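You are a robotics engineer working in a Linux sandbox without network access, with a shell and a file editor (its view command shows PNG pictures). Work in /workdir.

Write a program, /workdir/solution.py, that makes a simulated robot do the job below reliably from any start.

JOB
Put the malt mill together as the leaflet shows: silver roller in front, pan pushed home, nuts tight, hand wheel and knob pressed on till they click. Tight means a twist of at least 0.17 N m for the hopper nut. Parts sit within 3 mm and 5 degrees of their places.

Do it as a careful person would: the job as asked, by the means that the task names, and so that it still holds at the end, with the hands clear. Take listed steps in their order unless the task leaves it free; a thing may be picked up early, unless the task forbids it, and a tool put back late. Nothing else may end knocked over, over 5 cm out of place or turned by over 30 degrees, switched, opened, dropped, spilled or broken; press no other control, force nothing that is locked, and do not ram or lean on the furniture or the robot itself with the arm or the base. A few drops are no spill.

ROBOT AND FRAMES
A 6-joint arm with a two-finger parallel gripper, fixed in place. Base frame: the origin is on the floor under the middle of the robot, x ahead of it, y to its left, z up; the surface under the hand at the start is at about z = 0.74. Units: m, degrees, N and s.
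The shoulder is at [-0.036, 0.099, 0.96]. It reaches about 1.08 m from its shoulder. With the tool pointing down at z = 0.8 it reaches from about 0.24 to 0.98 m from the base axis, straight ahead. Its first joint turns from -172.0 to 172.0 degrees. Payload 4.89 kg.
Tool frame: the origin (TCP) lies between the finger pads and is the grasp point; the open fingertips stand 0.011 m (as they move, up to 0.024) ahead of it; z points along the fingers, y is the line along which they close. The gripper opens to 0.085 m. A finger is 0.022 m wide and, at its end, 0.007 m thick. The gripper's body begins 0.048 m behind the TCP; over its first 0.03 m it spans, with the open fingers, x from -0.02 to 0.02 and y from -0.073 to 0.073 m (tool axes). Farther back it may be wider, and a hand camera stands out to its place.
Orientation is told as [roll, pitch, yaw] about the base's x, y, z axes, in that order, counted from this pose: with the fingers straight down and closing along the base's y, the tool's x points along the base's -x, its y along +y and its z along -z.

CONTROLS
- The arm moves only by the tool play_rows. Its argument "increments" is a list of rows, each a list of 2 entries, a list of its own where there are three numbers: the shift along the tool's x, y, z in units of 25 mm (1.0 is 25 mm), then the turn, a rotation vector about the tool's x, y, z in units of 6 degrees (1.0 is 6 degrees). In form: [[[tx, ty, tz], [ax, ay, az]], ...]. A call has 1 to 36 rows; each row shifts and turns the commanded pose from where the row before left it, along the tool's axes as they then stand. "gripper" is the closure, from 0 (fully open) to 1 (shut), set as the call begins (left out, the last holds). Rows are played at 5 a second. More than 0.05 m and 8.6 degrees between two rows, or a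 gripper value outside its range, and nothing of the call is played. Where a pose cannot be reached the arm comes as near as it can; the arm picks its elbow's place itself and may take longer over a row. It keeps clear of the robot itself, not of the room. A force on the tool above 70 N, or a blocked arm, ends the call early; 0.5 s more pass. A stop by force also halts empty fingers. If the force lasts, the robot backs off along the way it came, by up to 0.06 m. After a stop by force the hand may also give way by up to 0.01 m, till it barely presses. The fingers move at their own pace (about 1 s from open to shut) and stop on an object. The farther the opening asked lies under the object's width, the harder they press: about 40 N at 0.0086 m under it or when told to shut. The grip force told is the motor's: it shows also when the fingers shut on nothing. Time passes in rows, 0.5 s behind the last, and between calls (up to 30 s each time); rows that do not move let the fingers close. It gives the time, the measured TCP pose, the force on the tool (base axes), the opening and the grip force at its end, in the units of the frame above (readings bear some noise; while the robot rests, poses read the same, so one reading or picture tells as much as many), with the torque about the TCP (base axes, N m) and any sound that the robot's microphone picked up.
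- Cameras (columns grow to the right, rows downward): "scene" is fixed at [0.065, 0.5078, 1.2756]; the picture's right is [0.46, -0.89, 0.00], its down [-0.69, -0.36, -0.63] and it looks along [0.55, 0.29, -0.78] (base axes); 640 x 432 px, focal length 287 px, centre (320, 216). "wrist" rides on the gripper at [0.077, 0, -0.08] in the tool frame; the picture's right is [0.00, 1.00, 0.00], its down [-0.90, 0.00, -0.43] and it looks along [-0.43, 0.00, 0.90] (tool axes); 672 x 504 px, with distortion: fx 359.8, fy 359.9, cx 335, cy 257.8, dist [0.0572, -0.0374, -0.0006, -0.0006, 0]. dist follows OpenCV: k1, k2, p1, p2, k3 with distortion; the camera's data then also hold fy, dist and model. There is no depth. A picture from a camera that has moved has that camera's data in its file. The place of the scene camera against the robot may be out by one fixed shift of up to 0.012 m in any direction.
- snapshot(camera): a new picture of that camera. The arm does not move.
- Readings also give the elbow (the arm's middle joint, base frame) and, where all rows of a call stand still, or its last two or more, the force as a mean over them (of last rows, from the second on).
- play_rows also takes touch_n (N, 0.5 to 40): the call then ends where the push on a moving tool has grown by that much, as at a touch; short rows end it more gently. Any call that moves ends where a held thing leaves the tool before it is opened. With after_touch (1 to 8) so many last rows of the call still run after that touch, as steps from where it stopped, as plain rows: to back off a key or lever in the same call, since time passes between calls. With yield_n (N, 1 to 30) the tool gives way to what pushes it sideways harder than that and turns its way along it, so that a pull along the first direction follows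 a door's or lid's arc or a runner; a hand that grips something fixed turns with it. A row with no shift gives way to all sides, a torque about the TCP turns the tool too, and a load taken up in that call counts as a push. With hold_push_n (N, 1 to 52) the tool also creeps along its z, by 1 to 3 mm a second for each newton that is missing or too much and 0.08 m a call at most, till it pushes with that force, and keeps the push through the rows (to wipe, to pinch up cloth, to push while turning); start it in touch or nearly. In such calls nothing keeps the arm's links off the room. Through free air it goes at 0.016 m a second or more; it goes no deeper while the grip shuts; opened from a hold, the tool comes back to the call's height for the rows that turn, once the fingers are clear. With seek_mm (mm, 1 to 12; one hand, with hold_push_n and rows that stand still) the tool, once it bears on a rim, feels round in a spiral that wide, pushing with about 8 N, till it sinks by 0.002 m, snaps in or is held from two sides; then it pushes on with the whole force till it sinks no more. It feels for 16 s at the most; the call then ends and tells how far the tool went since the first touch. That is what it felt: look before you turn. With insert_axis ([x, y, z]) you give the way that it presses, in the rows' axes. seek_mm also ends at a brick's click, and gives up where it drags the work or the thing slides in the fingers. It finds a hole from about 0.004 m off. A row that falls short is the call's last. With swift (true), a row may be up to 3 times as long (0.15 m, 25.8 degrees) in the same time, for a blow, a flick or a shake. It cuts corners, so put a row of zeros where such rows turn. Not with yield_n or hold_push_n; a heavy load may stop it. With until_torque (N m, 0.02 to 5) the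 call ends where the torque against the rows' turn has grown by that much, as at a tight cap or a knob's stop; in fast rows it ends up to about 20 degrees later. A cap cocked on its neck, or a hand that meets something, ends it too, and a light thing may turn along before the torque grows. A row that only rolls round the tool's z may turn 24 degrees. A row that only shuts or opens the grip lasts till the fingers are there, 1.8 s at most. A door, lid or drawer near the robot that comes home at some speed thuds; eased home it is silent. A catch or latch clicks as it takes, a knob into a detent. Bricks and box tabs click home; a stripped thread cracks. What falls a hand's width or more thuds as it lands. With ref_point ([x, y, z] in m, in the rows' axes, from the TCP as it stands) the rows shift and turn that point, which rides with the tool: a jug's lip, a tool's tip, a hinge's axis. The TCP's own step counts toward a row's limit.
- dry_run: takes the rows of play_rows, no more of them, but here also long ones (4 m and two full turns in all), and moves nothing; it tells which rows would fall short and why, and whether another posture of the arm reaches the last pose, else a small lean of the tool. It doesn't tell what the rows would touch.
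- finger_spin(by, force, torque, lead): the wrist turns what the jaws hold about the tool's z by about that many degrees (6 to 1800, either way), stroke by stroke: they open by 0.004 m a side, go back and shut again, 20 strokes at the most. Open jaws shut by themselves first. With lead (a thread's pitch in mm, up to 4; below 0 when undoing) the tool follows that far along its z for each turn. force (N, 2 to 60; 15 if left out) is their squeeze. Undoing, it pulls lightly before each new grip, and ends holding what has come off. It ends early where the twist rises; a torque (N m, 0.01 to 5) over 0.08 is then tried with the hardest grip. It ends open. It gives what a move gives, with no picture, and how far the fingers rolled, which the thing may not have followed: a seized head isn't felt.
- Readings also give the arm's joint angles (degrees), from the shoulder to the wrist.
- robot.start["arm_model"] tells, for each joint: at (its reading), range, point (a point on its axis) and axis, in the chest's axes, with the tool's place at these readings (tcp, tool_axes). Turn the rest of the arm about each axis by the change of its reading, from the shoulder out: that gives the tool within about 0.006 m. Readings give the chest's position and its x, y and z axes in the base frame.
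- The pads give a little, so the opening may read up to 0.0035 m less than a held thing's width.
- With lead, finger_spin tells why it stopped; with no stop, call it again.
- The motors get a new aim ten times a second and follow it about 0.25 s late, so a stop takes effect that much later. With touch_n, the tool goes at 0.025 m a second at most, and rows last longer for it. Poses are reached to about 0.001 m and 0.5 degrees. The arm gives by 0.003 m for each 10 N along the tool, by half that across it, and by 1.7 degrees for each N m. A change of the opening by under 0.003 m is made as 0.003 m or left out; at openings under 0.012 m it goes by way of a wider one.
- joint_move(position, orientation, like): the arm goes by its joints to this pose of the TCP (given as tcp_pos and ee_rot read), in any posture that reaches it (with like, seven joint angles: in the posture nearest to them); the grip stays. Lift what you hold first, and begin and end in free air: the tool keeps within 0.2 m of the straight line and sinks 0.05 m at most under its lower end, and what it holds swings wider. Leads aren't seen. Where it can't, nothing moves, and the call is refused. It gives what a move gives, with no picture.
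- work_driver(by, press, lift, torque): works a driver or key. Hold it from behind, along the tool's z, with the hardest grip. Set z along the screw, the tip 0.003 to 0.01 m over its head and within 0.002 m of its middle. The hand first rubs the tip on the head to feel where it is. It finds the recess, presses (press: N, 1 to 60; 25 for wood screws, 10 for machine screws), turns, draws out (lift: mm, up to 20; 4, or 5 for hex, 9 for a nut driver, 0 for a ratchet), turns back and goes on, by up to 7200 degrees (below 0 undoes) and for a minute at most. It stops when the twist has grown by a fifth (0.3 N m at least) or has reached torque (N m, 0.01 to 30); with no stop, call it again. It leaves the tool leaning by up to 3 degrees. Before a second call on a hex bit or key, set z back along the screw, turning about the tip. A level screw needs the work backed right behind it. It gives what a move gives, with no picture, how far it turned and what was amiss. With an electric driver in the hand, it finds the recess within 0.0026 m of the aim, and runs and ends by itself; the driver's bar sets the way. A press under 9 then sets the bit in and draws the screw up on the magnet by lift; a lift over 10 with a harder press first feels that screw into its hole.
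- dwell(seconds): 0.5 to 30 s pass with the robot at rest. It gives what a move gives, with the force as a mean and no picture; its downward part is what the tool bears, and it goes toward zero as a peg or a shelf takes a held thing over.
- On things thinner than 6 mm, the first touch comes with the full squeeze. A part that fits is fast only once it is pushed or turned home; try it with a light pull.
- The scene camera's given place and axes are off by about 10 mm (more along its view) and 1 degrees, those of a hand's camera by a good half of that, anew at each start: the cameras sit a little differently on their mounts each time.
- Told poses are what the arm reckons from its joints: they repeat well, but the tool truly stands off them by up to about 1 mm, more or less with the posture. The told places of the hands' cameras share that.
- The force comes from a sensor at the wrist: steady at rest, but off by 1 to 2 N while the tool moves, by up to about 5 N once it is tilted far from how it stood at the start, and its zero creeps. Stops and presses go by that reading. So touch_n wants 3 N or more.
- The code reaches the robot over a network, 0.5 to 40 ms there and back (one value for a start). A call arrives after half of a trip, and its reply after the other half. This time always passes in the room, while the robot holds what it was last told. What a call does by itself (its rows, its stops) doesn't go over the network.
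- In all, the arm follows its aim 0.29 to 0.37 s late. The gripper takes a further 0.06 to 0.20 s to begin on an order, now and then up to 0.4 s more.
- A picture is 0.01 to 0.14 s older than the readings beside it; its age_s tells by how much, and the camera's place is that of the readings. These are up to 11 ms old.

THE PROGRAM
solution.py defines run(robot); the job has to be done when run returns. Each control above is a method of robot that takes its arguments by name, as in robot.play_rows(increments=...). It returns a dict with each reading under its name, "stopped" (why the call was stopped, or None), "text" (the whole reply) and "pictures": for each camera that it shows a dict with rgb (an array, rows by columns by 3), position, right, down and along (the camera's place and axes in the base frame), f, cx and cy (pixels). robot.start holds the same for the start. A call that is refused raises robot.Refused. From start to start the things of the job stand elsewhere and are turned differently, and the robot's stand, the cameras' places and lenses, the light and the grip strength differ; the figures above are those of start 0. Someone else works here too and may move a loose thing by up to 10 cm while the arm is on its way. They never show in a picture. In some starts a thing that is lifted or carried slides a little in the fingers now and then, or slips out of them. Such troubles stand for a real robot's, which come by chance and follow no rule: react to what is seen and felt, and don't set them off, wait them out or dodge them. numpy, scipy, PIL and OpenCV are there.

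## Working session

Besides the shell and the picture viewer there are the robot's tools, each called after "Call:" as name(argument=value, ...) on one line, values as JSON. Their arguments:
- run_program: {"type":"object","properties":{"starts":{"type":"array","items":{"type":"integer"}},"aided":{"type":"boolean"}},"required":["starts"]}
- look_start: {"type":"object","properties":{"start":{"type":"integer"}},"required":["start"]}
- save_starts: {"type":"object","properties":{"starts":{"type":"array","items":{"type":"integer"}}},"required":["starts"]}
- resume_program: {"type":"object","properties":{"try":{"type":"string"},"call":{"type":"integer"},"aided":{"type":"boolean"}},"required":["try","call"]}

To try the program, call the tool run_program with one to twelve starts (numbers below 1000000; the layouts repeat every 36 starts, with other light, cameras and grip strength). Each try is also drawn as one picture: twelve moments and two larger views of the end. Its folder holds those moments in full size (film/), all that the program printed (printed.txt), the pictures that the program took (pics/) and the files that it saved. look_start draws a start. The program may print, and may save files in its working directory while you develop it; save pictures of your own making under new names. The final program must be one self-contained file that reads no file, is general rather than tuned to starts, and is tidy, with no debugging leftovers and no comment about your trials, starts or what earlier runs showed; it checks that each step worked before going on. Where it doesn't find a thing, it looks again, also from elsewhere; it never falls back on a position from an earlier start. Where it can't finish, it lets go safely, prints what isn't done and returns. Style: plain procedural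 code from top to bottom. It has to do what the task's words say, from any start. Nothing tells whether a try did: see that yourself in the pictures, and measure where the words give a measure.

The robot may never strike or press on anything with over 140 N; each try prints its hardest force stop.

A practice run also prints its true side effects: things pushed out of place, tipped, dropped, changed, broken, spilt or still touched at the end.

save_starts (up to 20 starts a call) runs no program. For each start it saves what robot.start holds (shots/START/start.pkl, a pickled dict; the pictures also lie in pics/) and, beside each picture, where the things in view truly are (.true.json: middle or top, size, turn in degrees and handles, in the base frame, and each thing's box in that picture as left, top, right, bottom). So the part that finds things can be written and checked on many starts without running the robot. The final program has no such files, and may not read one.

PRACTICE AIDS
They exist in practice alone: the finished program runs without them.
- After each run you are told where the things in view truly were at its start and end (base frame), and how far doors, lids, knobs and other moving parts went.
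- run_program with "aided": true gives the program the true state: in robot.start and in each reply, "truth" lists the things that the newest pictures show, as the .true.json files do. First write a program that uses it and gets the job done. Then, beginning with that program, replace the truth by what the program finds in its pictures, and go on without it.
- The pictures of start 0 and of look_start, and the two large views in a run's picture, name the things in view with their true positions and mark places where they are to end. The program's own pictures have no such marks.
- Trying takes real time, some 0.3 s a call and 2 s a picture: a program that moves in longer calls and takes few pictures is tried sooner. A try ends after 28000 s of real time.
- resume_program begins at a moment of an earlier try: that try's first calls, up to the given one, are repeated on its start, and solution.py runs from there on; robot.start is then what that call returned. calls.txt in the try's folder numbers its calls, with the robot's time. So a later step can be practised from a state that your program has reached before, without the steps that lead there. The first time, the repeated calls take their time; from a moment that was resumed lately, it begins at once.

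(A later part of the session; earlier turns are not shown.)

```bash
cd /workdir && cat dev/src/10_base* dev/src/20_parts* dev/src/25_arm*
```

```text
"""Assemble the malt mill as its leaflet shows.

Every part has a solid model. The wrist camera is calibrated on the mill's frame; parts are
found by colour and located by fitting their model's edges, on the table, in the hand and on
the mill. Grasps are chosen by reach and clearance, and every insertion is felt and looked at.
Lengths are metres and angles degrees, except that the part models are written in millimetres.
"""
from functools import lru_cache
from types import SimpleNamespace

import cv2
import numpy as np
from scipy import ndimage
from scipy.spatial import ConvexHull
from scipy.spatial.transform import Rotation

MM = 0.001
EX, EY, EZ = np.eye(3)
COLOURS = ['table', 'green', 'yellow', 'red', 'pale', 'black', 'edge', 'mixed']


# ---------------------------------------------------------------- poses (4 x 4 matrices)

def shift(x=0.0, y=0.0, z=0.0):
    pose = np.eye(4)
    pose[:3, 3] = x, y, z
    return pose


def turn(axis, degrees):
    x, y, z = np.radians(degrees) * np.asarray(axis, float)
    pose = np.eye(4)
    pose[:3, :3] = cv2.Rodrigues(np.array([x, y, z]))[0]
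    return pose


def twist(step):
    """The pose for a shift (first three numbers) and a rotation vector in radians."""
    return shift(*step[:3]) @ turn(np.degrees(step[3:]), 1.0)


def inverse(pose):
    back = np.eye(4)
    back[:3, :3] = pose[:3, :3].T
    back[:3, 3] = -pose[:3, :3].T @ pose[:3, 3]
    return back


def apply(pose, points):
    return np.asarray(points) @ pose[:3, :3].T + pose[:3, 3]


def rotation_vector(pose):
    return Rotation.from_matrix(pose[:3, :3]).as_rotvec(degrees=True)


def gap(a, b):
    """Distance and angle between two poses."""
    return np.linalg.norm(a[:3, 3] - b[:3, 3]), np.linalg.norm(rotation_vector(inverse(a) @ b))


def heading(vector):
    return np.degrees(np.arctan2(vector[1], vector[0]))


def wrap(degrees):
    return (degrees + 180.0) % 360.0 - 180.0


def unit(vectors):
    return vectors / (np.linalg.norm(vectors, axis=-1, keepdims=True) + 1e-12)


def angle_between(a, b):
    return np.degrees(np.arccos(np.clip(unit(a) @ unit(b), -1, 1)))


# ---------------------------------------------------------------- solid models

def solid(corners, colour):
    """A convex solid with its face planes and its sharp edges."""
    corners = np.array(corners, float) * MM
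    hull = ConvexHull(corners)
    edges = []
    for face, neighbours in enumerate(hull.neighbors):
        for k, other in enumerate(neighbours):
            if other > face and hull.equations[face, :3] @ hull.equations[other, :3] < 0.97:
                edges.append(corners[np.delete(hull.simplices[face], k)])
    planes = np.unique(hull.equations.round(7), axis=0)
    return SimpleNamespace(corners=corners[hull.vertices], planes=planes, edges=edges,
                           low=corners.min(0), high=corners.max(0), colour=colour, profile=None)


def box(xs, ys, zs, colour):
    return solid([(x, y, z) for x in xs for y in ys for z in zs], colour)


def bounding_box(solids):
    corners = np.vstack([body.corners for body in solids]) / MM
    return box(*zip(corners.min(0), corners.max(0)), None)


def slab(half_x, half_y, zs, cut, colour):
    """A centred plate whose four corners are cut off."""
    outline = [(half_x - cut, half_y), (half_x, half_y - cut)]
    return solid([(i * x, j * y, z) for x, y in outline for i in (-1, 1) for j in (-1, 1)
                  for z in zs], colour)


def lathe(profile, colour, place=None):
    """A convex solid of revolution about z; profile lists (radius, height)."""
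    place = np.eye(4) if place is None else place
    angles = np.linspace(0, 2 * np.pi, 24, endpoint=False)
    corners = [(r * np.cos(a), r * np.sin(a), z) for r, z in profile for a in angles]
    body = solid(apply(place, np.array(corners) * MM) / MM, colour)
    body.edges, body.profile, body.place = [], np.array(profile, float) * MM, place
    return body


def ring(radius, place):
    """Points and tangents along a circle about the z axis of a pose."""
    angles = np.linspace(0, 2 * np.pi, int(np.clip(radius / MM * 3, 14, 90)), endpoint=False)
    outward = np.c_[np.cos(angles), np.sin(angles), 0 * angles]
    return apply(place, radius * outward), np.cross(EZ, outward) @ place[:3, :3].T


def along_line(a, b, spacing=2.5 * MM):
    """Points and tangents along an edge, short of its ends."""
    count = int(np.linalg.norm(b - a) / spacing)
    share = (np.arange(count)[:, None] + 0.5) / max(count, 1)
    return a + share * (b - a), np.tile(unit(b - a), (count, 1))


def depth_outside(body, points):
    return (points @ body.planes[:, :3].T + body.planes[:, 3]).max(axis=1)


def distance_outside(body, points):
    """A close lower bound of the distance from a solid; negative inside it."""
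    depth = depth_outside(body, points)
    from_box = np.linalg.norm(points - np.clip(points, body.low, body.high), axis=1)
    return np.where(depth > 0, np.maximum(depth, from_box), depth)


def outer_edges(solids):
    """Points and tangents along the edges that stand out of a union of solids."""
    lines = [along_line(a, b) for body in solids for a, b in body.edges]
    lines += [ring(r, body.place @ shift(z=z)) for body in solids if body.profile is not None
              for r, z in body.profile]
    points, tangents = np.hsplit(np.vstack([np.hstack(line) for line in lines]), 2)
    across = unit(np.cross(tangents, (0.31, 0.52, 0.8)))
    buried = np.zeros(len(points))
    for a in np.linspace(0, 2 * np.pi, 24, endpoint=False):
        probes = points + 0.6 * MM * (np.cos(a) * across + np.sin(a) * np.cross(tangents, across))
        buried += np.min([depth_outside(body, probes) for body in solids], axis=0) < 1e-7
    keep = np.flatnonzero(buried < 10.5)
    keep = keep[np.unique((points[keep] / (1.2 * MM)).round(), axis=0, return_index=True)[1]]
    return np.c_[points[keep], tangents[keep]]


def model(solids, holes=()):
    """A part: convex solids, points on its edges and coloured points on its faces."""
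    faces, colours, weights = [], [], []
    for body in solids:
        points = surface_points(body)
        for other in solids:
            if other is not body:
                points = points[depth_outside(other, points) > 0.2 * MM]
        faces.append(points)
        colours += [COLOURS.index(body.colour)] * len(points)
        weights += [max(len(points), 1) ** -0.5] * len(points)
    edges = np.vstack([outer_edges(solids)] + [
        np.hstack(ring(radius * MM, shift(*np.array(centre) * MM))) for centre, radius in holes])
    corners = np.vstack([body.corners for body in solids])
    return SimpleNamespace(solids=solids, edge=edges[:, :3], tangent=edges[:, 3:], bound=bounding_box(solids),
                           face=np.vstack(faces), colour=np.array(colours), weight=np.array(weights),
                           corners=corners[ConvexHull(corners).vertices],
                           skin=np.vstack([surface_points(body, (30 / np.ptp(corners, axis=0).max()) ** 2)
                                           for body in solids]),
                           middle=(corners.min(0) + corners.max(0)) / 2,
                           size=corners.max(0) - corners.min(0))


def surface_points(body, density=1 / (4 * MM) ** 2):
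    hull = ConvexHull(body.corners)
    triangles = body.corners[hull.simplices]
    sides = triangles[:, 1:] - triangles[:, :1]
    area = np.linalg.norm(np.cross(sides[:, 0], sides[:, 1]), axis=1) / 2
    count = int(np.clip(area.sum() * density, 20, 400))
    index = np.arange(count) + 0.5
    chosen = np.searchsorted(np.cumsum(area) / area.sum(), index / count)
    weights = np.c_[index * 0.7548777 % 1, index * 0.5698403 % 1]
    weights = np.where(weights.sum(1, keepdims=True) > 1, 1 - weights, weights)
    return triangles[chosen, 0] + np.einsum('nk,nkd->nd', weights, sides[chosen])


def hidden(solids, points, eye, margin=-0.25 * MM):
    """Which points have one of the solids, grown by the margin, between them and the eye."""
    blocked = np.zeros(len(points), bool)
    for body in solids:
        at_point = points @ body.planes[:, :3].T + body.planes[:, 3] - margin
        at_eye = body.planes[:, :3] @ eye + body.planes[:, 3] - margin
        rate = at_eye - at_point
        rate[np.abs(rate) < 1e-12] = 1e-12
        crossing = -at_point / rate
        enter = np.where(rate < 0, crossing, 0).max(axis=1)
        leave = np.where(rate > 0, crossing, 1).min(axis=1)
        blocked |= np.maximum(enter, 0) < np.minimum(leave, 1)
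    return blocked


def outline_of_round_solids(part, eye):
    """Points and tangents along the lines where the line of sight grazes a round solid."""
    lines = [np.zeros((0, 6))]
    for body in part.solids:
        if body.profile is None:
            continue
        local = apply(inverse(body.place), eye)
        for (r0, z0), (r1, z1) in zip(body.profile[:-1], body.profile[1:]):
            if abs(r1 - r0) > 1e-6 or np.hypot(*local[:2]) < 1.2 * r0:
                continue
            for side in (-1, 1):
                a = np.arctan2(local[1], local[0]) + side * np.arccos(r0 / np.hypot(*local[:2]))
                ends = [(r0 * np.cos(a), r0 * np.sin(a), z) for z in (z0, z1)]
                lines.append(np.hstack(along_line(*apply(body.place, ends), 1.5 * MM)))
    return np.vstack(lines)


# ---------------------------------------------------------------- the parts
# Each stands on z = 0. The frame's open front faces -y, and its shafts run along x.

SIDES = (-1, 1)
STUD_X, SLOT_Y, SHAFT_Z, CHEEK_TOP = 64.0, 16.5, 85.0, 113.0


def frame_model():
    solids = [box((-83, 83), (-70, 70), (3, 11), 'green'), box((-29, 29), (48, 54), (11, 59.7), 'green')]
    for side in SIDES:
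        xs = side * 29, side * 79
        solids.append(box(xs, (-45, 45), (11, 80), 'green'))
        for a, b in (-45, -22), (-11, 11), (22, 45):
            section = (a, 80), (b, 80), (a, 111), (b, 111), (a + 2, CHEEK_TOP), (b - 2, CHEEK_TOP)
            solids.append(solid([(x, y, z) for x in xs for y, z in section], 'green'))
        solids.append(lathe([(3, CHEEK_TOP), (3, 136)], 'pale', shift(side * STUD_X * MM)))
    return model(solids)


def pan_model():
    solids = [slab(27.3, 50, (0, 2.5), 1.2, 'pale'), box((-5.4, 5.4), (-75.5, -50), (12, 39.5), 'black')]
    for side in SIDES:
        solids.append(box((side * 24.9, side * 27.3), (-48.8, 48.8), (0, 41.7), 'pale'))
        solids.append(box((-26.1, 26.1), (side * 47.6, side * 50), (0, 41.7), 'pale'))
    return model(solids)


def roller_model(colour):
    """Its axis is x, with the collar at +x."""
    axis = shift(z=16 * MM) @ turn(EY, 90)
    return model([lathe([(16, -27), (16, 27)], colour, axis), lathe([(5, -76.3), (5, 81)], 'pale', axis),
                  lathe([(8, 81), (8, 85)], 'pale', axis), lathe([(4, 85), (4, 97.7)], 'pale', axis)])


def keeper_model():
    legs = [box((-11, 11), (side * 11.8, side * 21.2), (0.5, 21.5), 'yellow') for side in SIDES]
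    return model([slab(11, 34, (21.5, 29.5), 2, 'yellow')] + legs, [((0, 0, 29.5), 3.6)])


def hopper_model():
    solids = []
    for side in SIDES:
        wall = (50, 74), (50, 46.5), (13, 0)
        slope = (50, 46.5), (47.2, 47.5), (13, 0), (10.2, 1)
        solids += [
            box((side * 27, side * 76), (-24, 24), (0, 4), 'pale'),
            solid([(side * x, k * y, z) for x in (24.2, 27) for k in SIDES for y, z in wall], 'pale'),
            box((-27, 27), (side * 47.2, side * 50), (46.5, 74), 'pale'),
            solid([(k * 27, side * y, z) for k in SIDES for y, z in slope], 'pale')]
    return model(solids, [((side * STUD_X, 0, 4), 3.6) for side in SIDES])


def guard_model():
    solids = [box((-7.2, 7.2), (-5.6, 5.6), (3.5, 22.7), 'red')]
    solids += [box((-22.5, 22.5), (side * 38, side * 46), (0, 3.5), 'red') for side in SIDES]
    solids += [box((x - 1.8, x + 1.8), (-38, 38), (0, 3.5), 'red') for x in np.linspace(-20.7, 20.7, 5)]
    return model(solids)


def lid_model():
    return model([box((-28, 28), (-51, 51), (6, 9), 'black'), box((-23, 23), (-46, 46), (0, 6), 'black'),
                  lathe([(9, 9), (9, 25), (7, 27)], 'black')])


def nut_model():
    return model([lathe([(8.5, 0), (8.5, 8)], 'black'),
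                  lathe([(12.5, 8), (12.5, 22.7), (11.2, 24)], 'black')])


def knob_model():
    return model([lathe([(14, 0), (14, 24.7), (12.7, 26)], 'yellow')], [((0, 0, 0), 4.6)])


def wheel_model():
    """Its handle is at +x."""
    return model([lathe([(40, 0), (40, 9)], 'red'), lathe([(11, 9), (11, 26.8), (9.8, 28)], 'red'),
                  lathe([(6, 9), (6, 38.5), (4.5, 40)], 'black', shift(32 * MM))])


def rest_model():
    return model([box((-35, 35), (-70, 70), (0, 7), 'pale')])


def leaflet_model():
    """A card on a wedge that leans back from its lower edge."""
    return model([solid([(x, y, z) for x in (-210, 210) for y, z in ((0, 0), (150, 259), (150, 0))], 'mixed')])


def hand_solids(opening):
    """Fingers, linkage and body of the gripper in the tool frame, at an opening in mm."""
    inner, tip = opening / 2, fingertip(opening)
    solids = [box((-20, 20), (-38, 38), (-78, -62), 'black'), lathe([(40, -145), (40, -78)], 'black')]
    pad = (inner, tip), (inner + 7, tip), (inner + 13, tip - 28), (inner, tip - 38), (inner + 13, tip - 38)
    joint = (inner + 2, tip - 38), (inner + 13, tip - 30), (inner + 31, tip - 48), (inner + 2, tip - 51), \
        (inner + 31, tip - 57)
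    inner_link = (inner + 1, tip - 41), (inner + 14, tip - 41), (7, -78), (20, -78)
    outer_link = (inner + 31, tip - 50), (inner + 19, tip - 50), (70, -70), (68, -92), (30, -92)
    for side in SIDES:
        for section, half in (pad, 11), (joint, 13.5), (inner_link, 19.5), (outer_link, 12):
            solids.append(solid([(k * half, side * y, z) for k in SIDES for y, z in section], 'black'))
    return solids


def fingertip(opening):
    """How far the fingertips stand ahead of the TCP, in mm, at an opening in mm."""
    return np.sqrt(57.5 ** 2 - (opening / 2 - 5.7) ** 2) - 33.2


@lru_cache(maxsize=None)
def hand_model(opening):
    """The gripper's solids, and spheres (x, y, z, radius) round it, its camera and the wrist."""
    solids = hand_solids(opening)
    skin = [body.corners for body in solids[2:]]
    skin += [along_line(a, b, 6 * MM)[0] for body in solids[2:] for a, b in body.edges]
    skin += [along_line(a, b, 6 * MM)[0] * (1 / 3, 1, 1) for pad in solids[2::4] for a, b in pad.edges]
    skin = np.vstack(skin + [solids[0].corners, ring(0.058, shift(z=-0.082))[0]])
    skin = skin[np.unique((skin / (3 * MM)).round(), axis=0, return_index=True)[1]]
    spheres = [(0, 0, z, 56) for z in (-120, -150, -180)] + [(0, 0, -215, 58), (0, 0, -250, 62)]
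    spheres += [(82, y, -91, 34) for y in (-8, 8)] + [(50, 0, -115, 22)]
    return SimpleNamespace(solids=solids, bound=bounding_box(solids),
                           spheres=np.vstack([np.c_[skin, np.zeros(len(skin))], np.array(spheres) * MM]))


# ---------------------------------------------------------------- the arm

SHOULDER = np.array([0.06, 0.0, 0.96])
UPPER_ARM, FOREARM, SIDE_STEP, WRIST_STEP, WRIST_TO_TCP = 0.425, 0.392, 0.134, 0.1, 0.242
MAST = np.array([-0.1, -0.18, 0.0])
JOINT_LIMITS = np.array([(-104, 118), (-90, 105), (14, 152), (-60, 265), (20, 141), (-170, 170)])
FINGERS_DOWN = turn(EY, 180)
FULL_OPENING = 85.0
TABLE_HEIGHT = 0.74
STILL = [[0.0, 0.0, 0.0], [0.0, 0.0, 0.0]]

# What the program knows: the robot's last reading, the camera's calibration and the things.
now = SimpleNamespace()


class Failed(Exception):
    """A step did not work."""


def joints_for(tool):
    """Joint angles for a tool pose with the elbow up and clear of the stand's mast, or None."""
    z = tool[:3, 2]
    wrist = tool[:3, 3] - WRIST_TO_TCP * z - SHOULDER
    radius = np.hypot(*wrist[:2])
    if radius < 0.3:
        return None
    base = np.arctan2(wrist[1], wrist[0]) - np.arcsin(SIDE_STEP / radius)
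    out, side = np.array([np.cos(base), np.sin(base), 0]), np.array([-np.sin(base), np.cos(base), 0])
    link = unit(np.cross(z, side))
    reach, height = (wrist - WRIST_STEP * link) @ out, (wrist - WRIST_STEP * link)[2]
    cosine = (reach ** 2 + height ** 2 - UPPER_ARM ** 2 - FOREARM ** 2) / (2 * UPPER_ARM * FOREARM)
    if abs(cosine) > 1 or reach < 0.2:
        return None
    elbow = np.arccos(cosine)
    lift = np.arctan2(reach, height) - np.arctan2(FOREARM * np.sin(elbow), UPPER_ARM + FOREARM * cosine)
    at_elbow = (SHOULDER + UPPER_ARM * np.sin(lift) * out - MAST)[:2]
    if min(np.linalg.norm(at_elbow + way * side[:2]) for way in (0, 0.07, SIDE_STEP)) < 0.125:
        return None
    joints = np.degrees([base, lift, elbow, lift + elbow + np.arctan2(link[2], link @ out),
                         np.arccos(np.clip(z @ side, -1, 1)),
                         np.arctan2(-tool[:3, 0] @ np.cross(z, link), -tool[:3, 0] @ link)])
    return joints if np.all((joints > JOINT_LIMITS[:, 0]) & (joints < JOINT_LIMITS[:, 1])) else None


def arm_chain(joints):
    """Poses of the elbow, the first wrist joint and the tool."""
    base, lift, elbow, pitch, sway, roll = joints
    at_elbow = shift(*SHOULDER) @ turn(EZ, base) @ turn(EY, lift) @ shift(z=UPPER_ARM)
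    at_wrist = at_elbow @ turn(EY, elbow) @ shift(z=FOREARM) @ turn(EY, -pitch)
    tool = at_wrist @ shift(WRIST_STEP, SIDE_STEP) @ turn(EX, 90 - sway) @ FINGERS_DOWN
    return at_elbow, at_wrist, tool @ turn(EZ, roll) @ shift(z=WRIST_TO_TCP)


def outward(point):
    """Heading and distance of a point from the arm's first axis."""
    offset = np.asarray(point[:2]) - SHOULDER[:2]
    return heading(offset), np.linalg.norm(offset)


def polar(direction, radius, z):
    return shift(*SHOULDER[:2]) @ turn(EZ, direction) @ shift(radius, 0, z)


def distance_to(things, spheres):
    """The least distance between spheres (x, y, z, radius) and the things, up to 4 cm."""
    least = 0.04
    for thing in things:
        if thing.pose is None:
            continue
        local = apply(inverse(thing.pose), spheres[:, :3])
        near = distance_outside(thing.model.bound, local) - spheres[:, 3] < least
        if near.any():
            for body in thing.model.solids:
                least = min(least, (distance_outside(body, local[near]) - spheres[near, 3]).min())
    return least


def part_spheres(part, pose):
    points = apply(pose, np.vstack([part.corners, part.edge[::4], part.face[::2]]))
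    return np.c_[points, np.zeros(len(points))]


def inside_by(outline, points):
    return -(np.atleast_2d(points)[:, :2] @ outline[:, :2].T + outline[:, 2]).max(axis=1)


def clearance(tool, opening, but=(), load=None):
    """How far the hand, the arm and a load (model, pose in the hand) stay from everything."""
    joints = joints_for(tool)
    if joints is None:
        return -1.0
    hand = hand_model(round(opening)).spheres
    at_elbow, at_wrist, _ = arm_chain(joints)
    arm = [at_wrist[:3, 3], apply(at_wrist, [0, SIDE_STEP, 0]), (at_elbow[:3, 3] + at_wrist[:3, 3]) / 2]
    spheres = np.vstack([np.c_[apply(tool, hand[:, :3]), hand[:, 3]], np.c_[arm, [0.065] * 3]])
    if now.room is not None and (inside_by(now.room, spheres) - spheres[:, 3]).min() < -0.03:
        return -1.0
    if load is not None:
        spheres = np.vstack([spheres, part_spheres(load[0], tool @ load[1])])
    things = [thing for thing in now.things if thing is not now.held and not any(thing is b for b in but)]
    return min((spheres[:, 2] - spheres[:, 3]).min() - now.table, distance_to(things, spheres))


def read(reply):
    now.reply, now.heard = reply, now.heard + str(reply.get('heard', ''))
    now.stop = reply.get('stopped') or next((key for key in reply if key.startswith('out of reach')), '')
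    now.tool = shift(*reply['tcp_pos'])
    now.tool[:3, :3] = Rotation.from_euler('xyz', reply['ee_rot'], degrees=True).as_matrix()
    now.tool = now.tool @ FINGERS_DOWN
    now.opening = reply['grip_width'] / MM
    now.force, now.torque = np.array(reply['force']), np.array(reply['torque'])


def line(start, end, step=0.04, angle=7.5):
    """Poses after `start` along a straight line to `end`."""
    spin = rotation_vector(inverse(start) @ end)
    way = end[:3, 3] - start[:3, 3]
    count = max(1, int(np.ceil(max(np.linalg.norm(way) / step, np.linalg.norm(spin) / angle))))
    return [shift(*way * k / count) @ start @ turn(spin, k / count) for k in range(1, count + 1)]


def swing(start, end):
    """Close-set poses after `start` as the joints turn evenly to `end`."""
    first, last = joints_for(start), joints_for(end)
    count = 2 + int(np.abs((last - first) * (2.5, 2, 1.5, 1, 1, 0.7)).max())
    return [arm_chain(first + share * (last - first))[2] for share in np.linspace(0, 1, count)[1:-1]] + [end]


def thinned(start, poses):
    """As few of the close-set poses as rows allow; a load is carried at half the pace."""
    kept, step = [start], 0.045 if now.held is None else 0.025
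    for pose, following in zip(poses, poses[1:]):
        distance, angle = gap(kept[-1], following)
        if distance > step - 0.005 or angle > 7.5:
            kept += line(kept[-1], pose, step, 8.0)
    return kept[1:] + line(kept[-1], poses[-1], step, 8.0)


def play(poses, rest=0, **options):
    """Aim the tool through the poses and rest for some rows; tells whether nothing stopped it."""
    steps = [inverse(a) @ b for a, b in zip([now.aim] + poses, poses)]
    rows = [[(step[:3, 3] / 0.025).tolist(), (rotation_vector(step) / 6).tolist()] for step in steps]
    rows += [STILL] * rest
    for first in range(0, len(rows), 36):
        read(now.robot.play_rows(increments=rows[first:first + 36], **options))
        if now.stop:
            now.aim = now.tool
            return False
    now.aim = poses[-1] if poses else now.aim
    return True


def move(goal, step=0.04, **options):
    return play(line(now.aim, goal, step), **options)


def settle(goal):
    """Go to a pose in free air and take out what the arm misses it by, in its smallest steps."""
    move(goal, 0.01, rest=1)
    for _ in range(3):
        way = np.round((goal[:3, 3] - now.tool[:3, 3]) / MM * 0.85) * MM
        spin = np.round(rotation_vector(goal @ inverse(now.tool)) / 0.5 * 0.8) * 0.5
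        if not way.any() and not spin.any():
            break
        aim = turn(spin, 1.0) @ now.aim
        aim[:3, 3] = now.aim[:3, 3] + way
        move(aim, rest=1)
    now.aim = shift(*goal[:3, 3] - now.aim[:3, 3]) @ now.aim


def nudge(way, step=0.04, **options):
    """Shift the tool by a vector of the base frame."""
    return move(shift(*way) @ now.aim, step, **options)


def feel(way, step, force):
    """Shift the tool until it presses on something twice at one spot; tells whether it got through."""
    start, along, got = now.aim, unit(way), -np.inf
    for _ in range(6):
        if move(shift(*way) @ start, step, touch_n=force):
            return True
        before, got = got, along @ (now.tool[:3, 3] - start[:3, 3])
        if 'on the row' not in now.stop:
            break
        now.aim = shift(*along * got) @ start
        if got < before + 0.8 * MM:
            break
    return False


def closure(opening):
    return float(np.clip(1 - opening / FULL_OPENING, 0, 1))


def set_fingers(opening):
    play([], rest=1, gripper=closure(opening))


def drawn_in(tool, way):
    """The pose shifted towards the robot."""
    return shift(*-way * turn(EZ, outward(tool[:3, 3])[0])[:3, 0]) @ tool


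def raised(tool, height):
    """The pose at least that high, drawn in as far as the arm's reach demands."""
    for way in np.arange(0, 0.3, 0.015):
        pose = shift(z=max(height - tool[2, 3], 0)) @ drawn_in(tool, way)
        if joints_for(pose) is not None:
            return pose
    return None


def is_clear(poses, opening, margin):
    """Whether the hand and its load keep a margin along close-set poses."""
    load = None if now.held is None else (now.held.model, now.in_hand)
    index = 0
    while index < len(poses):
        room = clearance(poses[index], opening, load=load)
        if room < margin:
            return False
        index += 1 + int((room - margin) / 0.007)
    return True


def route(goal, opening, margin):
    """The legs of the lowest clear way to the goal: up, across by the joints and down."""
    load = None if now.held is None else (now.held.model, now.in_hand)
    if joints_for(goal) is None:
        return None
    near_ends = [min(clearance(pose, opening, load=load), 0.004) - 0.0015 for pose in (now.aim, goal)]
    lowest = min(now.aim[2, 3], goal[2, 3])
    if np.linalg.norm(now.aim[:2, 3] - goal[:2, 3]) > 0.06:
        lowest = max(lowest, now.table + 0.13)
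    for height in np.r_[lowest, np.arange(lowest + 0.02, now.table + 0.5, 0.02)]:
        up, over = raised(now.aim, height), raised(goal, height)
        if up is None or over is None or not all(is_clear([pose], opening, margin) for pose in (up, over)):
            continue
        rise, sink = line(now.aim, up, 0.004), line(over, goal, 0.004)
        if not is_clear(rise, opening, near_ends[0]) or not is_clear(sink, opening, near_ends[1]):
            continue
        for radius in np.inf, 0.65, 0.52:
            first, last = (drawn_in(pose, max(outward(pose[:3, 3])[1] - radius, 0)) for pose in (up, over))
            if joints_for(first) is not None and joints_for(last) is not None:
                across = [line(up, first, 0.007), swing(first, last), line(last, over, 0.007)]
                if all(is_clear(leg, opening, margin) for leg in across):
                    return [rise] + across + [sink]
    return None


def edge_upwards():
    """Where the hand is hemmed in, feel a little way up; tells whether it moved."""
    higher = raised(now.aim, now.aim[2, 3] + 0.035)
    if higher is None or is_clear([now.aim], now.opening, 0.01):
        return False
    return feel(higher[:3, 3] - now.aim[:3, 3], 0.004, 8)


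def travel(goal, opening=None):
    """Go to a pose clear of everything known, with the fingers set to an opening on the way."""
    widest = now.opening if opening is None else max(opening, now.opening)
    for _ in range(5):
        legs = route(goal, widest, 0.016) or route(goal, widest, 0.006)
        if legs is not None or not edge_upwards():
            break
    if legs is None:
        raise Failed('no clear way for the arm')
    poses = [now.aim]
    for leg in legs:
        if len(leg) > 1 or not np.allclose(poses[-1], leg[0], atol=1e-5):
            poses += thinned(poses[-1], leg) + [leg[-1]] * 2
    options = {} if opening is None else {'gripper': closure(opening)}
    if not play(poses[1:] or [goal], **options):
        raise Failed('the arm was stopped on its way: %s' % now.stop)


def camera_aim(target, distance, direction, dip):
    """The tool pose whose camera looks at a point along a heading, dipping under the level."""
    tool = turn(EZ, direction) @ turn(EY, dip - 64.5) @ FINGERS_DOWN
    return shift(*(target - apply(tool, [0.077 - 0.43 * distance, 0, -0.08 + 0.903 * distance]))) @ tool
```

```bash
cd /workdir && cat dev/src/30_fit* dev/src/35_view* dev/src/40_things*
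```

```text
# ---------------------------------------------------------------- pictures and edge fitting

# How far a thing may be from where it is believed: shifts along and turns about x, y and z.
UNCALIBRATED = 0.01, 0.01, 0.01, 0.5, 0.5, 8.0
ROUGHLY = 0.008, 0.008, 0.002, 0.1, 0.1, 8.0
ANYHOW = 0.004, 0.004, 0.004, 6.0, 6.0, 6.0
ON_TABLE = 0.01, 0.01, 0.0002, 0.05, 0.05, 5.0
ON_SEAT = 0.001, 0.001, 0.001, 0.5, 0.5, 0.5
SLIDING = 0.004, 0.001, 0.004, 0.05, 0.05, 0.05
TILTING = 0.004, 0.001, 0.004, 1.0, 4.0, 1.0


def project(view, points):
    """Pixels of base-frame points."""
    local = apply(inverse(view.pose), points)
    depth = np.maximum(local[:, 2], 1e-4)
    x, y = local[:, 0] / depth, local[:, 1] / depth
    k1, k2, p1, p2, k3 = view.dist
    r2 = np.minimum(x * x + y * y, 2.0)
    scale = 1 + r2 * (k1 + r2 * (k2 + r2 * k3))
    u = x * scale + 2 * p1 * x * y + p2 * (r2 + 2 * x * x)
    v = y * scale + p1 * (r2 + 2 * y * y) + 2 * p2 * x * y
    pixels = np.c_[u, v] * view.focal + view.centre
    pixels[(local[:, 2] < 0.01) | (r2 >= 2.0)] = -1000
    return pixels


def in_picture(view, pixels, border=4):
    rows, columns = view.free.shape
    u, v = np.round(pixels).astype(int).T
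    inside = (u >= border) & (u < columns - border) & (v >= border) & (v < rows - border)
    inside[inside] = view.free[v[inside], u[inside]]
    return inside


def sample(image, pixels):
    pixels = pixels.astype(np.float32)
    return cv2.remap(image, pixels[..., 0], pixels[..., 1], cv2.INTER_LINEAR,
                     borderMode=cv2.BORDER_REPLICATE)


def seen(view, part, pose, points, others=()):
    """Which of a part's points show in the picture; others lists (model, pose) in the way."""
    placed = apply(pose, points)
    shown = in_picture(view, project(view, placed))
    eye = view.pose[:3, 3]
    shown[shown] = ~hidden(part.solids, points[shown], apply(inverse(pose), eye))
    for other, other_pose in view.hand + list(others):
        if other is not part:
            back = inverse(other_pose)
            local, local_eye = apply(back, placed), apply(back, eye)
            near = shown & hidden([other.bound], local, local_eye, MM)
            if near.any():
                shown[near] = ~hidden(other.solids, local[near], local_eye, 0.7 * MM)
    return shown


def visible_edges(view, part, pose, others=()):
    grazing = outline_of_round_solids(part, apply(inverse(pose), view.pose[:3, 3]))
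    points = np.vstack([part.edge, grazing[:, :3]])
    tangents = np.vstack([part.tangent, grazing[:, 3:]])
    shown = seen(view, part, pose, points, others)
    return points[shown], tangents[shown]


def measure_edges(view, pose, points, tangents, reach):
    """Search across each edge point for the picture's edge: pixels, normals, offsets, strength."""
    pixels = project(view, apply(pose, points))
    along = unit(project(view, apply(pose, points + 0.5 * MM * tangents)) - pixels)
    normals = np.c_[-along[:, 1], along[:, 0]]
    steps = np.arange(-np.ceil(reach) - 1.5, np.ceil(reach) + 1.51, 0.5)
    across = pixels[:, None] + steps[None, :, None] * normals[:, None]
    profile = sum(sample(view.smooth, across + k * along[:, None]) for k in (-1.5, 0, 1.5)) / 3
    slope = np.linalg.norm(profile[:, 2:] - profile[:, :-2], axis=2)
    left, centre, right = slope[:, :-2], slope[:, 1:-1], slope[:, 2:]
    peak = (centre >= left) & (centre > right)
    nearness = np.exp(-0.5 * (steps[2:-2] / (0.6 * reach)) ** 2)
    best = np.argmax(peak * np.sqrt(centre) * nearness, axis=1)
    index = np.arange(len(best)), best
    a, b, c = left[index], centre[index], right[index]
    offsets = steps[2:-2][best] + 0.25 * np.clip((a - c) / (a - 2 * b + c - 1e-6), -1, 1)
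    return pixels, normals, offsets, b * peak[index]


def on_edge(view, offsets, strength):
    return (np.abs(offsets) < 1.0) & (strength > 3.0 * view.noise)


def edge_weights(view, offsets, strength, reach):
    clear = np.clip((strength - 2.0 * view.noise) / (4.0 * view.noise + 6.0), 0, 1)
    return clear / (1 + (offsets / (0.25 * reach)) ** 2)


def edge_jacobian(view, placed, normals, pivot):
    """How far edge points move along their normals per shift and turn about a pivot pose."""
    pixels = project(view, placed)
    by_shift = np.stack([((project(view, placed + 1e-5 * axis) - pixels) * normals).sum(1) / 1e-5
                         for axis in pivot[:3, :3].T], axis=1)
    return np.c_[by_shift, np.cross(apply(inverse(pivot), placed), by_shift)]


def fit(views, part, pose, spread, reaches=(8, 6, 4, 3, 2, 2), others=(), axes=None):
    """Refine a part's pose on the edges in the pictures.

    spread holds how far the part may be from the given pose: three shifts in metres and three
    turns in degrees, along the axes of the pose `axes` (the base's if left out).
    Returns the pose and the share of its visible edges that lie on edges of the pictures.
    """
    spread = np.r_[spread[:3], np.radians(spread[3:])] + 1e-9
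    pivot = np.eye(4) if axes is None else axes.copy()
    moved, share = np.zeros(6), 0.0
    for reach in reaches:
        edges = [visible_edges(view, part, pose, others) for view in views]
        if sum(len(points) for points, _ in edges) < 15:
            return pose, 0.0
        for _ in range(2):
            pivot[:3, 3] = apply(pose, part.middle)
            matrix, vector, matched = np.eye(6), -moved / spread, []
            for view, (points, tangents) in zip(views, edges):
                if not len(points):
                    continue
                _, normals, offsets, strength = measure_edges(view, pose, points, tangents, reach)
                weights = edge_weights(view, offsets, strength, reach)
                jacobian = edge_jacobian(view, apply(pose, points), normals, pivot) * spread
                matrix += jacobian.T @ (jacobian * weights[:, None])
                vector += jacobian.T @ (weights * offsets)
                matched.append(on_edge(view, offsets, strength))
            step = np.linalg.solve(matrix, vector) * spread
            moved += step
            pose = pivot @ twist(step) @ inverse(pivot) @ pose
            share = np.concatenate(matched).mean()
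    return pose, share


def outline(view, body, pose):
    """The convex outline of a solid in a picture, in sixteenths of a pixel, or None."""
    pixels = project(view, apply(pose, body.corners))
    pixels = pixels[pixels[:, 0] > -999]
    return cv2.convexHull((16 * pixels).astype(np.int32)) if len(pixels) > 2 else None


def silhouette(view, placed, grow=0):
    """A mask of the pixels that the (model, pose) pairs cover."""
    mask = np.zeros(view.smooth.shape[:2], np.uint8)
    for part, pose in placed:
        for body in part.solids:
            hull = outline(view, body, pose)
            if hull is not None:
                cv2.fillConvexPoly(mask, hull, 1, shift=4)
    return cv2.dilate(mask, np.ones((2 * grow + 1, 2 * grow + 1), np.uint8)) > 0


def make_view(picture):
    told = shift(*picture['position'])
    told[:3, :3] = Rotation.from_matrix(np.c_[picture['right'], picture['down'], picture['along']]).as_matrix()
    smooth = cv2.GaussianBlur(picture['rgb'].astype(np.float32), (0, 0), 0.6)
    grain = np.linalg.norm(np.diff(cv2.blur(smooth, (1, 3)), axis=1), axis=2)
    focal = np.array([picture['f'], picture.get('fy', picture['f'])], float)
    return SimpleNamespace(told=told, pose=told, told_focal=focal, focal=focal, smooth=smooth,
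                           centre=np.array([picture['cx'], picture['cy']], float),
                           dist=np.array(picture.get('dist', np.zeros(5)), float), hand=[],
                           free=np.ones(smooth.shape[:2], bool), noise=max(np.percentile(grain, 35), 0.5))


def mount(view):
    """Give a wrist view the camera's calibration."""
    view.pose, view.focal = view.told @ now.mount, view.told_focal * now.zoom


def look():
    """A picture from the wrist camera."""
    view = make_view(now.robot.snapshot(camera='wrist')['pictures']['wrist'])
    view.hand = [(hand_model(round(now.opening)), now.tool)]
    if now.held is not None:
        view.hand.append((now.held.model, now.tool @ now.in_hand))
    mount(view)
    return view


def in_the_way(thing=None):
    """Model and pose of everything else that stands about."""
    return [(other.model, other.pose) for other in now.things
            if other is not thing and other is not now.held and other.pose is not None]


def mill():
    """Model and pose of the frame and of all that is mounted on it."""
    return [(thing.model, thing.pose) for thing in now.things if thing.on_mill is not None and thing.pose is not None]


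def calibrate(views, reaches):
    """Fit the camera's mount and focal length together with the frame's place on the table."""
    frame = now.frame
    spread = np.r_[[0.008] * 3, [0.012] * 3, 0.003, 0.03, 0.03, 0.003, 0.1]
    for reach in reaches:
        known = np.r_[now.mount[:3, 3], np.radians(rotation_vector(now.mount)), now.zoom - 1,
                      0, 0, frame.pose[2, 3] - TABLE_HEIGHT, 0]
        matrix, vector = np.eye(11), -known / spread
        for view in views:
            mount(view)
            points, tangents = visible_edges(view, frame.model, frame.pose, in_the_way(frame))
            if len(points) > 15:
                pixels, normals, offsets, strength = measure_edges(view, frame.pose, points, tangents, reach)
                weights = 0.1 * edge_weights(view, offsets, strength, reach)
                placed = apply(frame.pose, points)
                jacobian = spread * np.c_[-edge_jacobian(view, placed, normals, view.pose),
                                          ((pixels - view.centre) * normals).sum(1),
                                          edge_jacobian(view, placed, normals, frame.pose)[:, [0, 1, 2, 5]]]
                matrix += jacobian.T @ (jacobian * weights[:, None])
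                vector += jacobian.T @ (weights * offsets)
        step = np.linalg.solve(matrix, vector) * spread
        now.mount, now.zoom = now.mount @ twist(step[:6]), now.zoom + step[6]
        frame.pose = frame.pose @ twist(np.r_[step[7:10], 0, 0, step[10]])
    now.table = frame.pose[2, 3]
    for view in views:
        mount(view)


# ---------------------------------------------------------------- the things and their grasps

ALL_LEANS = range(-180, 180, 15)
ALONG_X, ALONG_Y, ALONG_Z = turn(EZ, 90), np.eye(4), turn(EX, 90)
HALF_TURNS = [np.eye(4), turn(EZ, 180)]
ANY_TURN = [turn(EZ, angle) for angle in range(0, 360, 15)]
ANY_ROLL = [shift(z=16 * MM) @ turn(EX, angle) @ shift(z=-16 * MM) for angle in range(0, 360, 5)]


def at(x=0.0, y=0.0, z=0.0):
    """A shift in millimetres."""
    return shift(x * MM, y * MM, z * MM)


def pinches(points, across, width, depths, leans=ALL_LEANS, cost=0.0):
    """Grasps at points of a part that close along the y axis of the turn `across`.

    The fingers lean about the closing axis, and their tips pass the point by one of the depths.
    """
    poses = [(rank, at(*point) @ across @ turn(EY, lean) @ FINGERS_DOWN @ flip @ at(z=depth - fingertip(width)))
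             for point in np.atleast_2d(points) for lean in leans for flip in HALF_TURNS
             for rank, depth in enumerate(depths)]
    return [SimpleNamespace(pose=pose, square=pose, width=width, cost=cost + 0.3 * rank) for rank, pose in poses]


def all_round(point, width, depths, leans=ALL_LEANS, cost=0.0):
    """Grasps from any side across an upright cylinder."""
    return [grasp for angle in range(0, 180, 30) for grasp in pinches(point, turn(EZ, angle), width, depths, leans, cost)]


def upright(poses):
    return [pose for pose in poses if pose[2, 2] > 0.999]


def new_thing(name, part, alike=(np.eye(4),), seat=None, fitting=(), shifting=()):
    """alike: turns that leave it the same; fitting and shifting: grasps to mount and to move it."""
    seats = [] if seat is None else [seat @ same for same in alike]
    for grasps, spare in (fitting, 18), (shifting, 8):
        for grasp in grasps:
            grasp.opening = min(grasp.width + spare, FULL_OPENING)
    return SimpleNamespace(name=name, model=part, alike=np.array(alike), seats=seats, rests=[np.eye(4)],
                           fitting=list(fitting), shifting=list(shifting), pose=None, on_mill=None)


def new_pan():
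    shifting = (pinches((0, -65, 28), ALONG_X, 10.8, (10,)) + pinches((0, 0, 26), ALONG_X, 54.6, (12, 4))
                + pinches([(0, -30, 21), (0, 30, 21)], ALONG_X, 54.6, (6,), cost=0.5)
                + pinches((0, 48.8, 33), ALONG_Y, 2.4, (6,), cost=1.0)
                + pinches([(x, y, 20.8) for x in (-20, 20) for y in (-25, 0, 25)], ALONG_Z, 41.7, (6,), cost=1.0))
    return new_thing('pan', pan_model(), seat=at(0, -2, 12), shifting=shifting,
                     fitting=pinches((0, -65, 28), ALONG_X, 10.8, (12,), (-15, -32)))


def new_roller(name, colour, seat):
    leans = range(-45, 46, 15)
    shifting = (pinches((0, 0, 16), ALONG_Y, 32, (7, 3), leans)
                + pinches([(-18, 0, 16), (18, 0, 16)], ALONG_Y, 32, (7, 2), leans, 0.6))
    roller = new_thing(name, roller_model(colour), ANY_ROLL, seat,
                       pinches((0, 0, 16), ALONG_Y, 32, (8,), (-15, 0, 15)), shifting)
    roller.rests = [at(), at(z=6)]
    return roller


def new_keeper(side):
    shifting = (pinches((0, 0, 25), ALONG_X, 22, (9, 3)) + pinches((0, 0, 25.5), ALONG_Y, 68, (7, 3), cost=0.5)
                + pinches([(0, 24, 25.5), (0, 16.5, 8)], ALONG_X, 22, (4,), cost=0.7)
                + pinches((0, 0, 8), ALONG_Y, 42.4, (5,), cost=0.7)
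                + pinches((0, 17, 15), ALONG_Z, 29, (5,), cost=1.0)
                + pinches((0, 31, 25.5), ALONG_Z, 8, (5,), cost=1.0))
    return new_thing('keeper', keeper_model(), HALF_TURNS, at(side * STUD_X, 0, CHEEK_TOP - 21.5),
                     pinches((0, 0, 26), ALONG_X, 22, (3,), (0,)), shifting)


def new_hopper():
    shifting = (pinches((0, 0, 60), ALONG_X, 54, (12, 4)) + pinches((0, 25, 60), ALONG_X, 54, (10,), cost=0.2)
                + pinches((0, 48.6, 64), ALONG_Y, 2.8, (5,), cost=0.5)
                + pinches((60, 0, 2), ALONG_Y, 48, (6,), cost=1.0))
    return new_thing('hopper', hopper_model(), HALF_TURNS, at(z=CHEEK_TOP + 8),
                     pinches((0, 0, 62), ALONG_X, 54, (14,), (0,)), shifting)


def new_nut(side):
    shifting = pinches((0, 0, 16), ALONG_Y, 25, (7, 3)) + pinches((0, 0, 12), ALONG_Z, 24, (6, 2), (0,), 1.0)
    nut = new_thing('nut', nut_model(), ANY_TURN, None, pinches((0, 0, 16), ALONG_Y, 25, (7,), (0,))[:1], shifting)
    nut.seats = [at(side * STUD_X, 0, CHEEK_TOP + 12) @ turn(EZ, 90 + 90 * side)]
    return nut


def new_guard():
    shifting = (pinches((0, 0, 17), ALONG_Y, 11.2, (8, 3)) + pinches((0, 0, 17), ALONG_X, 14.4, (8, 3))
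                + pinches([(0, 36, 2), (0, 10, 2)], ALONG_X, 45, (5,), cost=1.0)
                + pinches([(0, 42, 1.7), (16, 36, 1.7), (-16, 36, 1.7)], ALONG_Z, 3.5, (5,), cost=1.0))
    return new_thing('guard', guard_model(), HALF_TURNS, at(z=163.3),
                     pinches((0, 0, 15), ALONG_Y, 11.2, (8,), (0,)), shifting)


def new_lid():
    shifting = (all_round((0, 0, 22), 18, (7, 3)) + pinches([(0, 36, 7.5), (0, 0, 7.5)], ALONG_X, 56, (5,), cost=1.0)
                + pinches([(0, 41, 4.5)] + [(x, y, 4.5) for x in (-18, 18) for y in (0, 38)], ALONG_Z, 9, (5,), cost=1.0))
    return new_thing('lid', lid_model(), HALF_TURNS, at(z=189), all_round((0, 0, 19), 18, (7,), (0,)), shifting)


def new_knob():
    shifting = pinches((0, 0, 15), ALONG_Y, 28, (8, 3)) + pinches((0, 0, 13), ALONG_Z, 26, (7, 2), (0,), 1.0)
    return new_thing('knob', knob_model(), ANY_TURN, at(-85, SLOT_Y, SHAFT_Z) @ turn(EY, -90),
                     pinches((0, 0, 18), ALONG_Y, 28, (8,), (45,)), shifting)


def new_wheel():
    rim = [apply(turn(EZ, angle), (31, 0, 4.5)) for angle in range(45, 316, 45)]
    shifting = (all_round((0, 0, 23), 22, (10, 5)) + pinches(rim, ALONG_Z, 9, (5,), cost=1.0)
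                + all_round((0, 0, 4.5), 80, (5,), cost=1.5))
    return new_thing('hand wheel', wheel_model(), seat=at(85, -SLOT_Y, SHAFT_Z) @ turn(EY, 90), shifting=shifting,
                     fitting=pinches((0, 0, 24), ALONG_Y, 22, (7,), (-45,)))


def mill_parts():
    """The parts in the leaflet's order, each with its seat in the frame."""
    return [new_pan(), new_roller('black roller', 'black', at(0, SLOT_Y, SHAFT_Z - 16) @ turn(EZ, 180)),
            new_roller('silver roller', 'pale', at(0, -SLOT_Y, SHAFT_Z - 16)), new_keeper(-1), new_keeper(1),
            new_hopper(), new_nut(-1), new_nut(1), new_guard(), new_lid(), new_knob(), new_wheel()]


def mill_frame():
    cheeks = pinches([(-54, 0, 100), (54, 0, 100)], ALONG_X, 50, (18,), (0,))
    frame = new_thing('frame', frame_model(), fitting=cheeks)
    frame.on_mill = np.eye(4)
    return frame


def place_frame(pose):
    """Note where the frame is, with all that is mounted on it."""
    for thing in now.things:
        if thing.on_mill is not None:
            thing.pose = pose @ thing.on_mill
```

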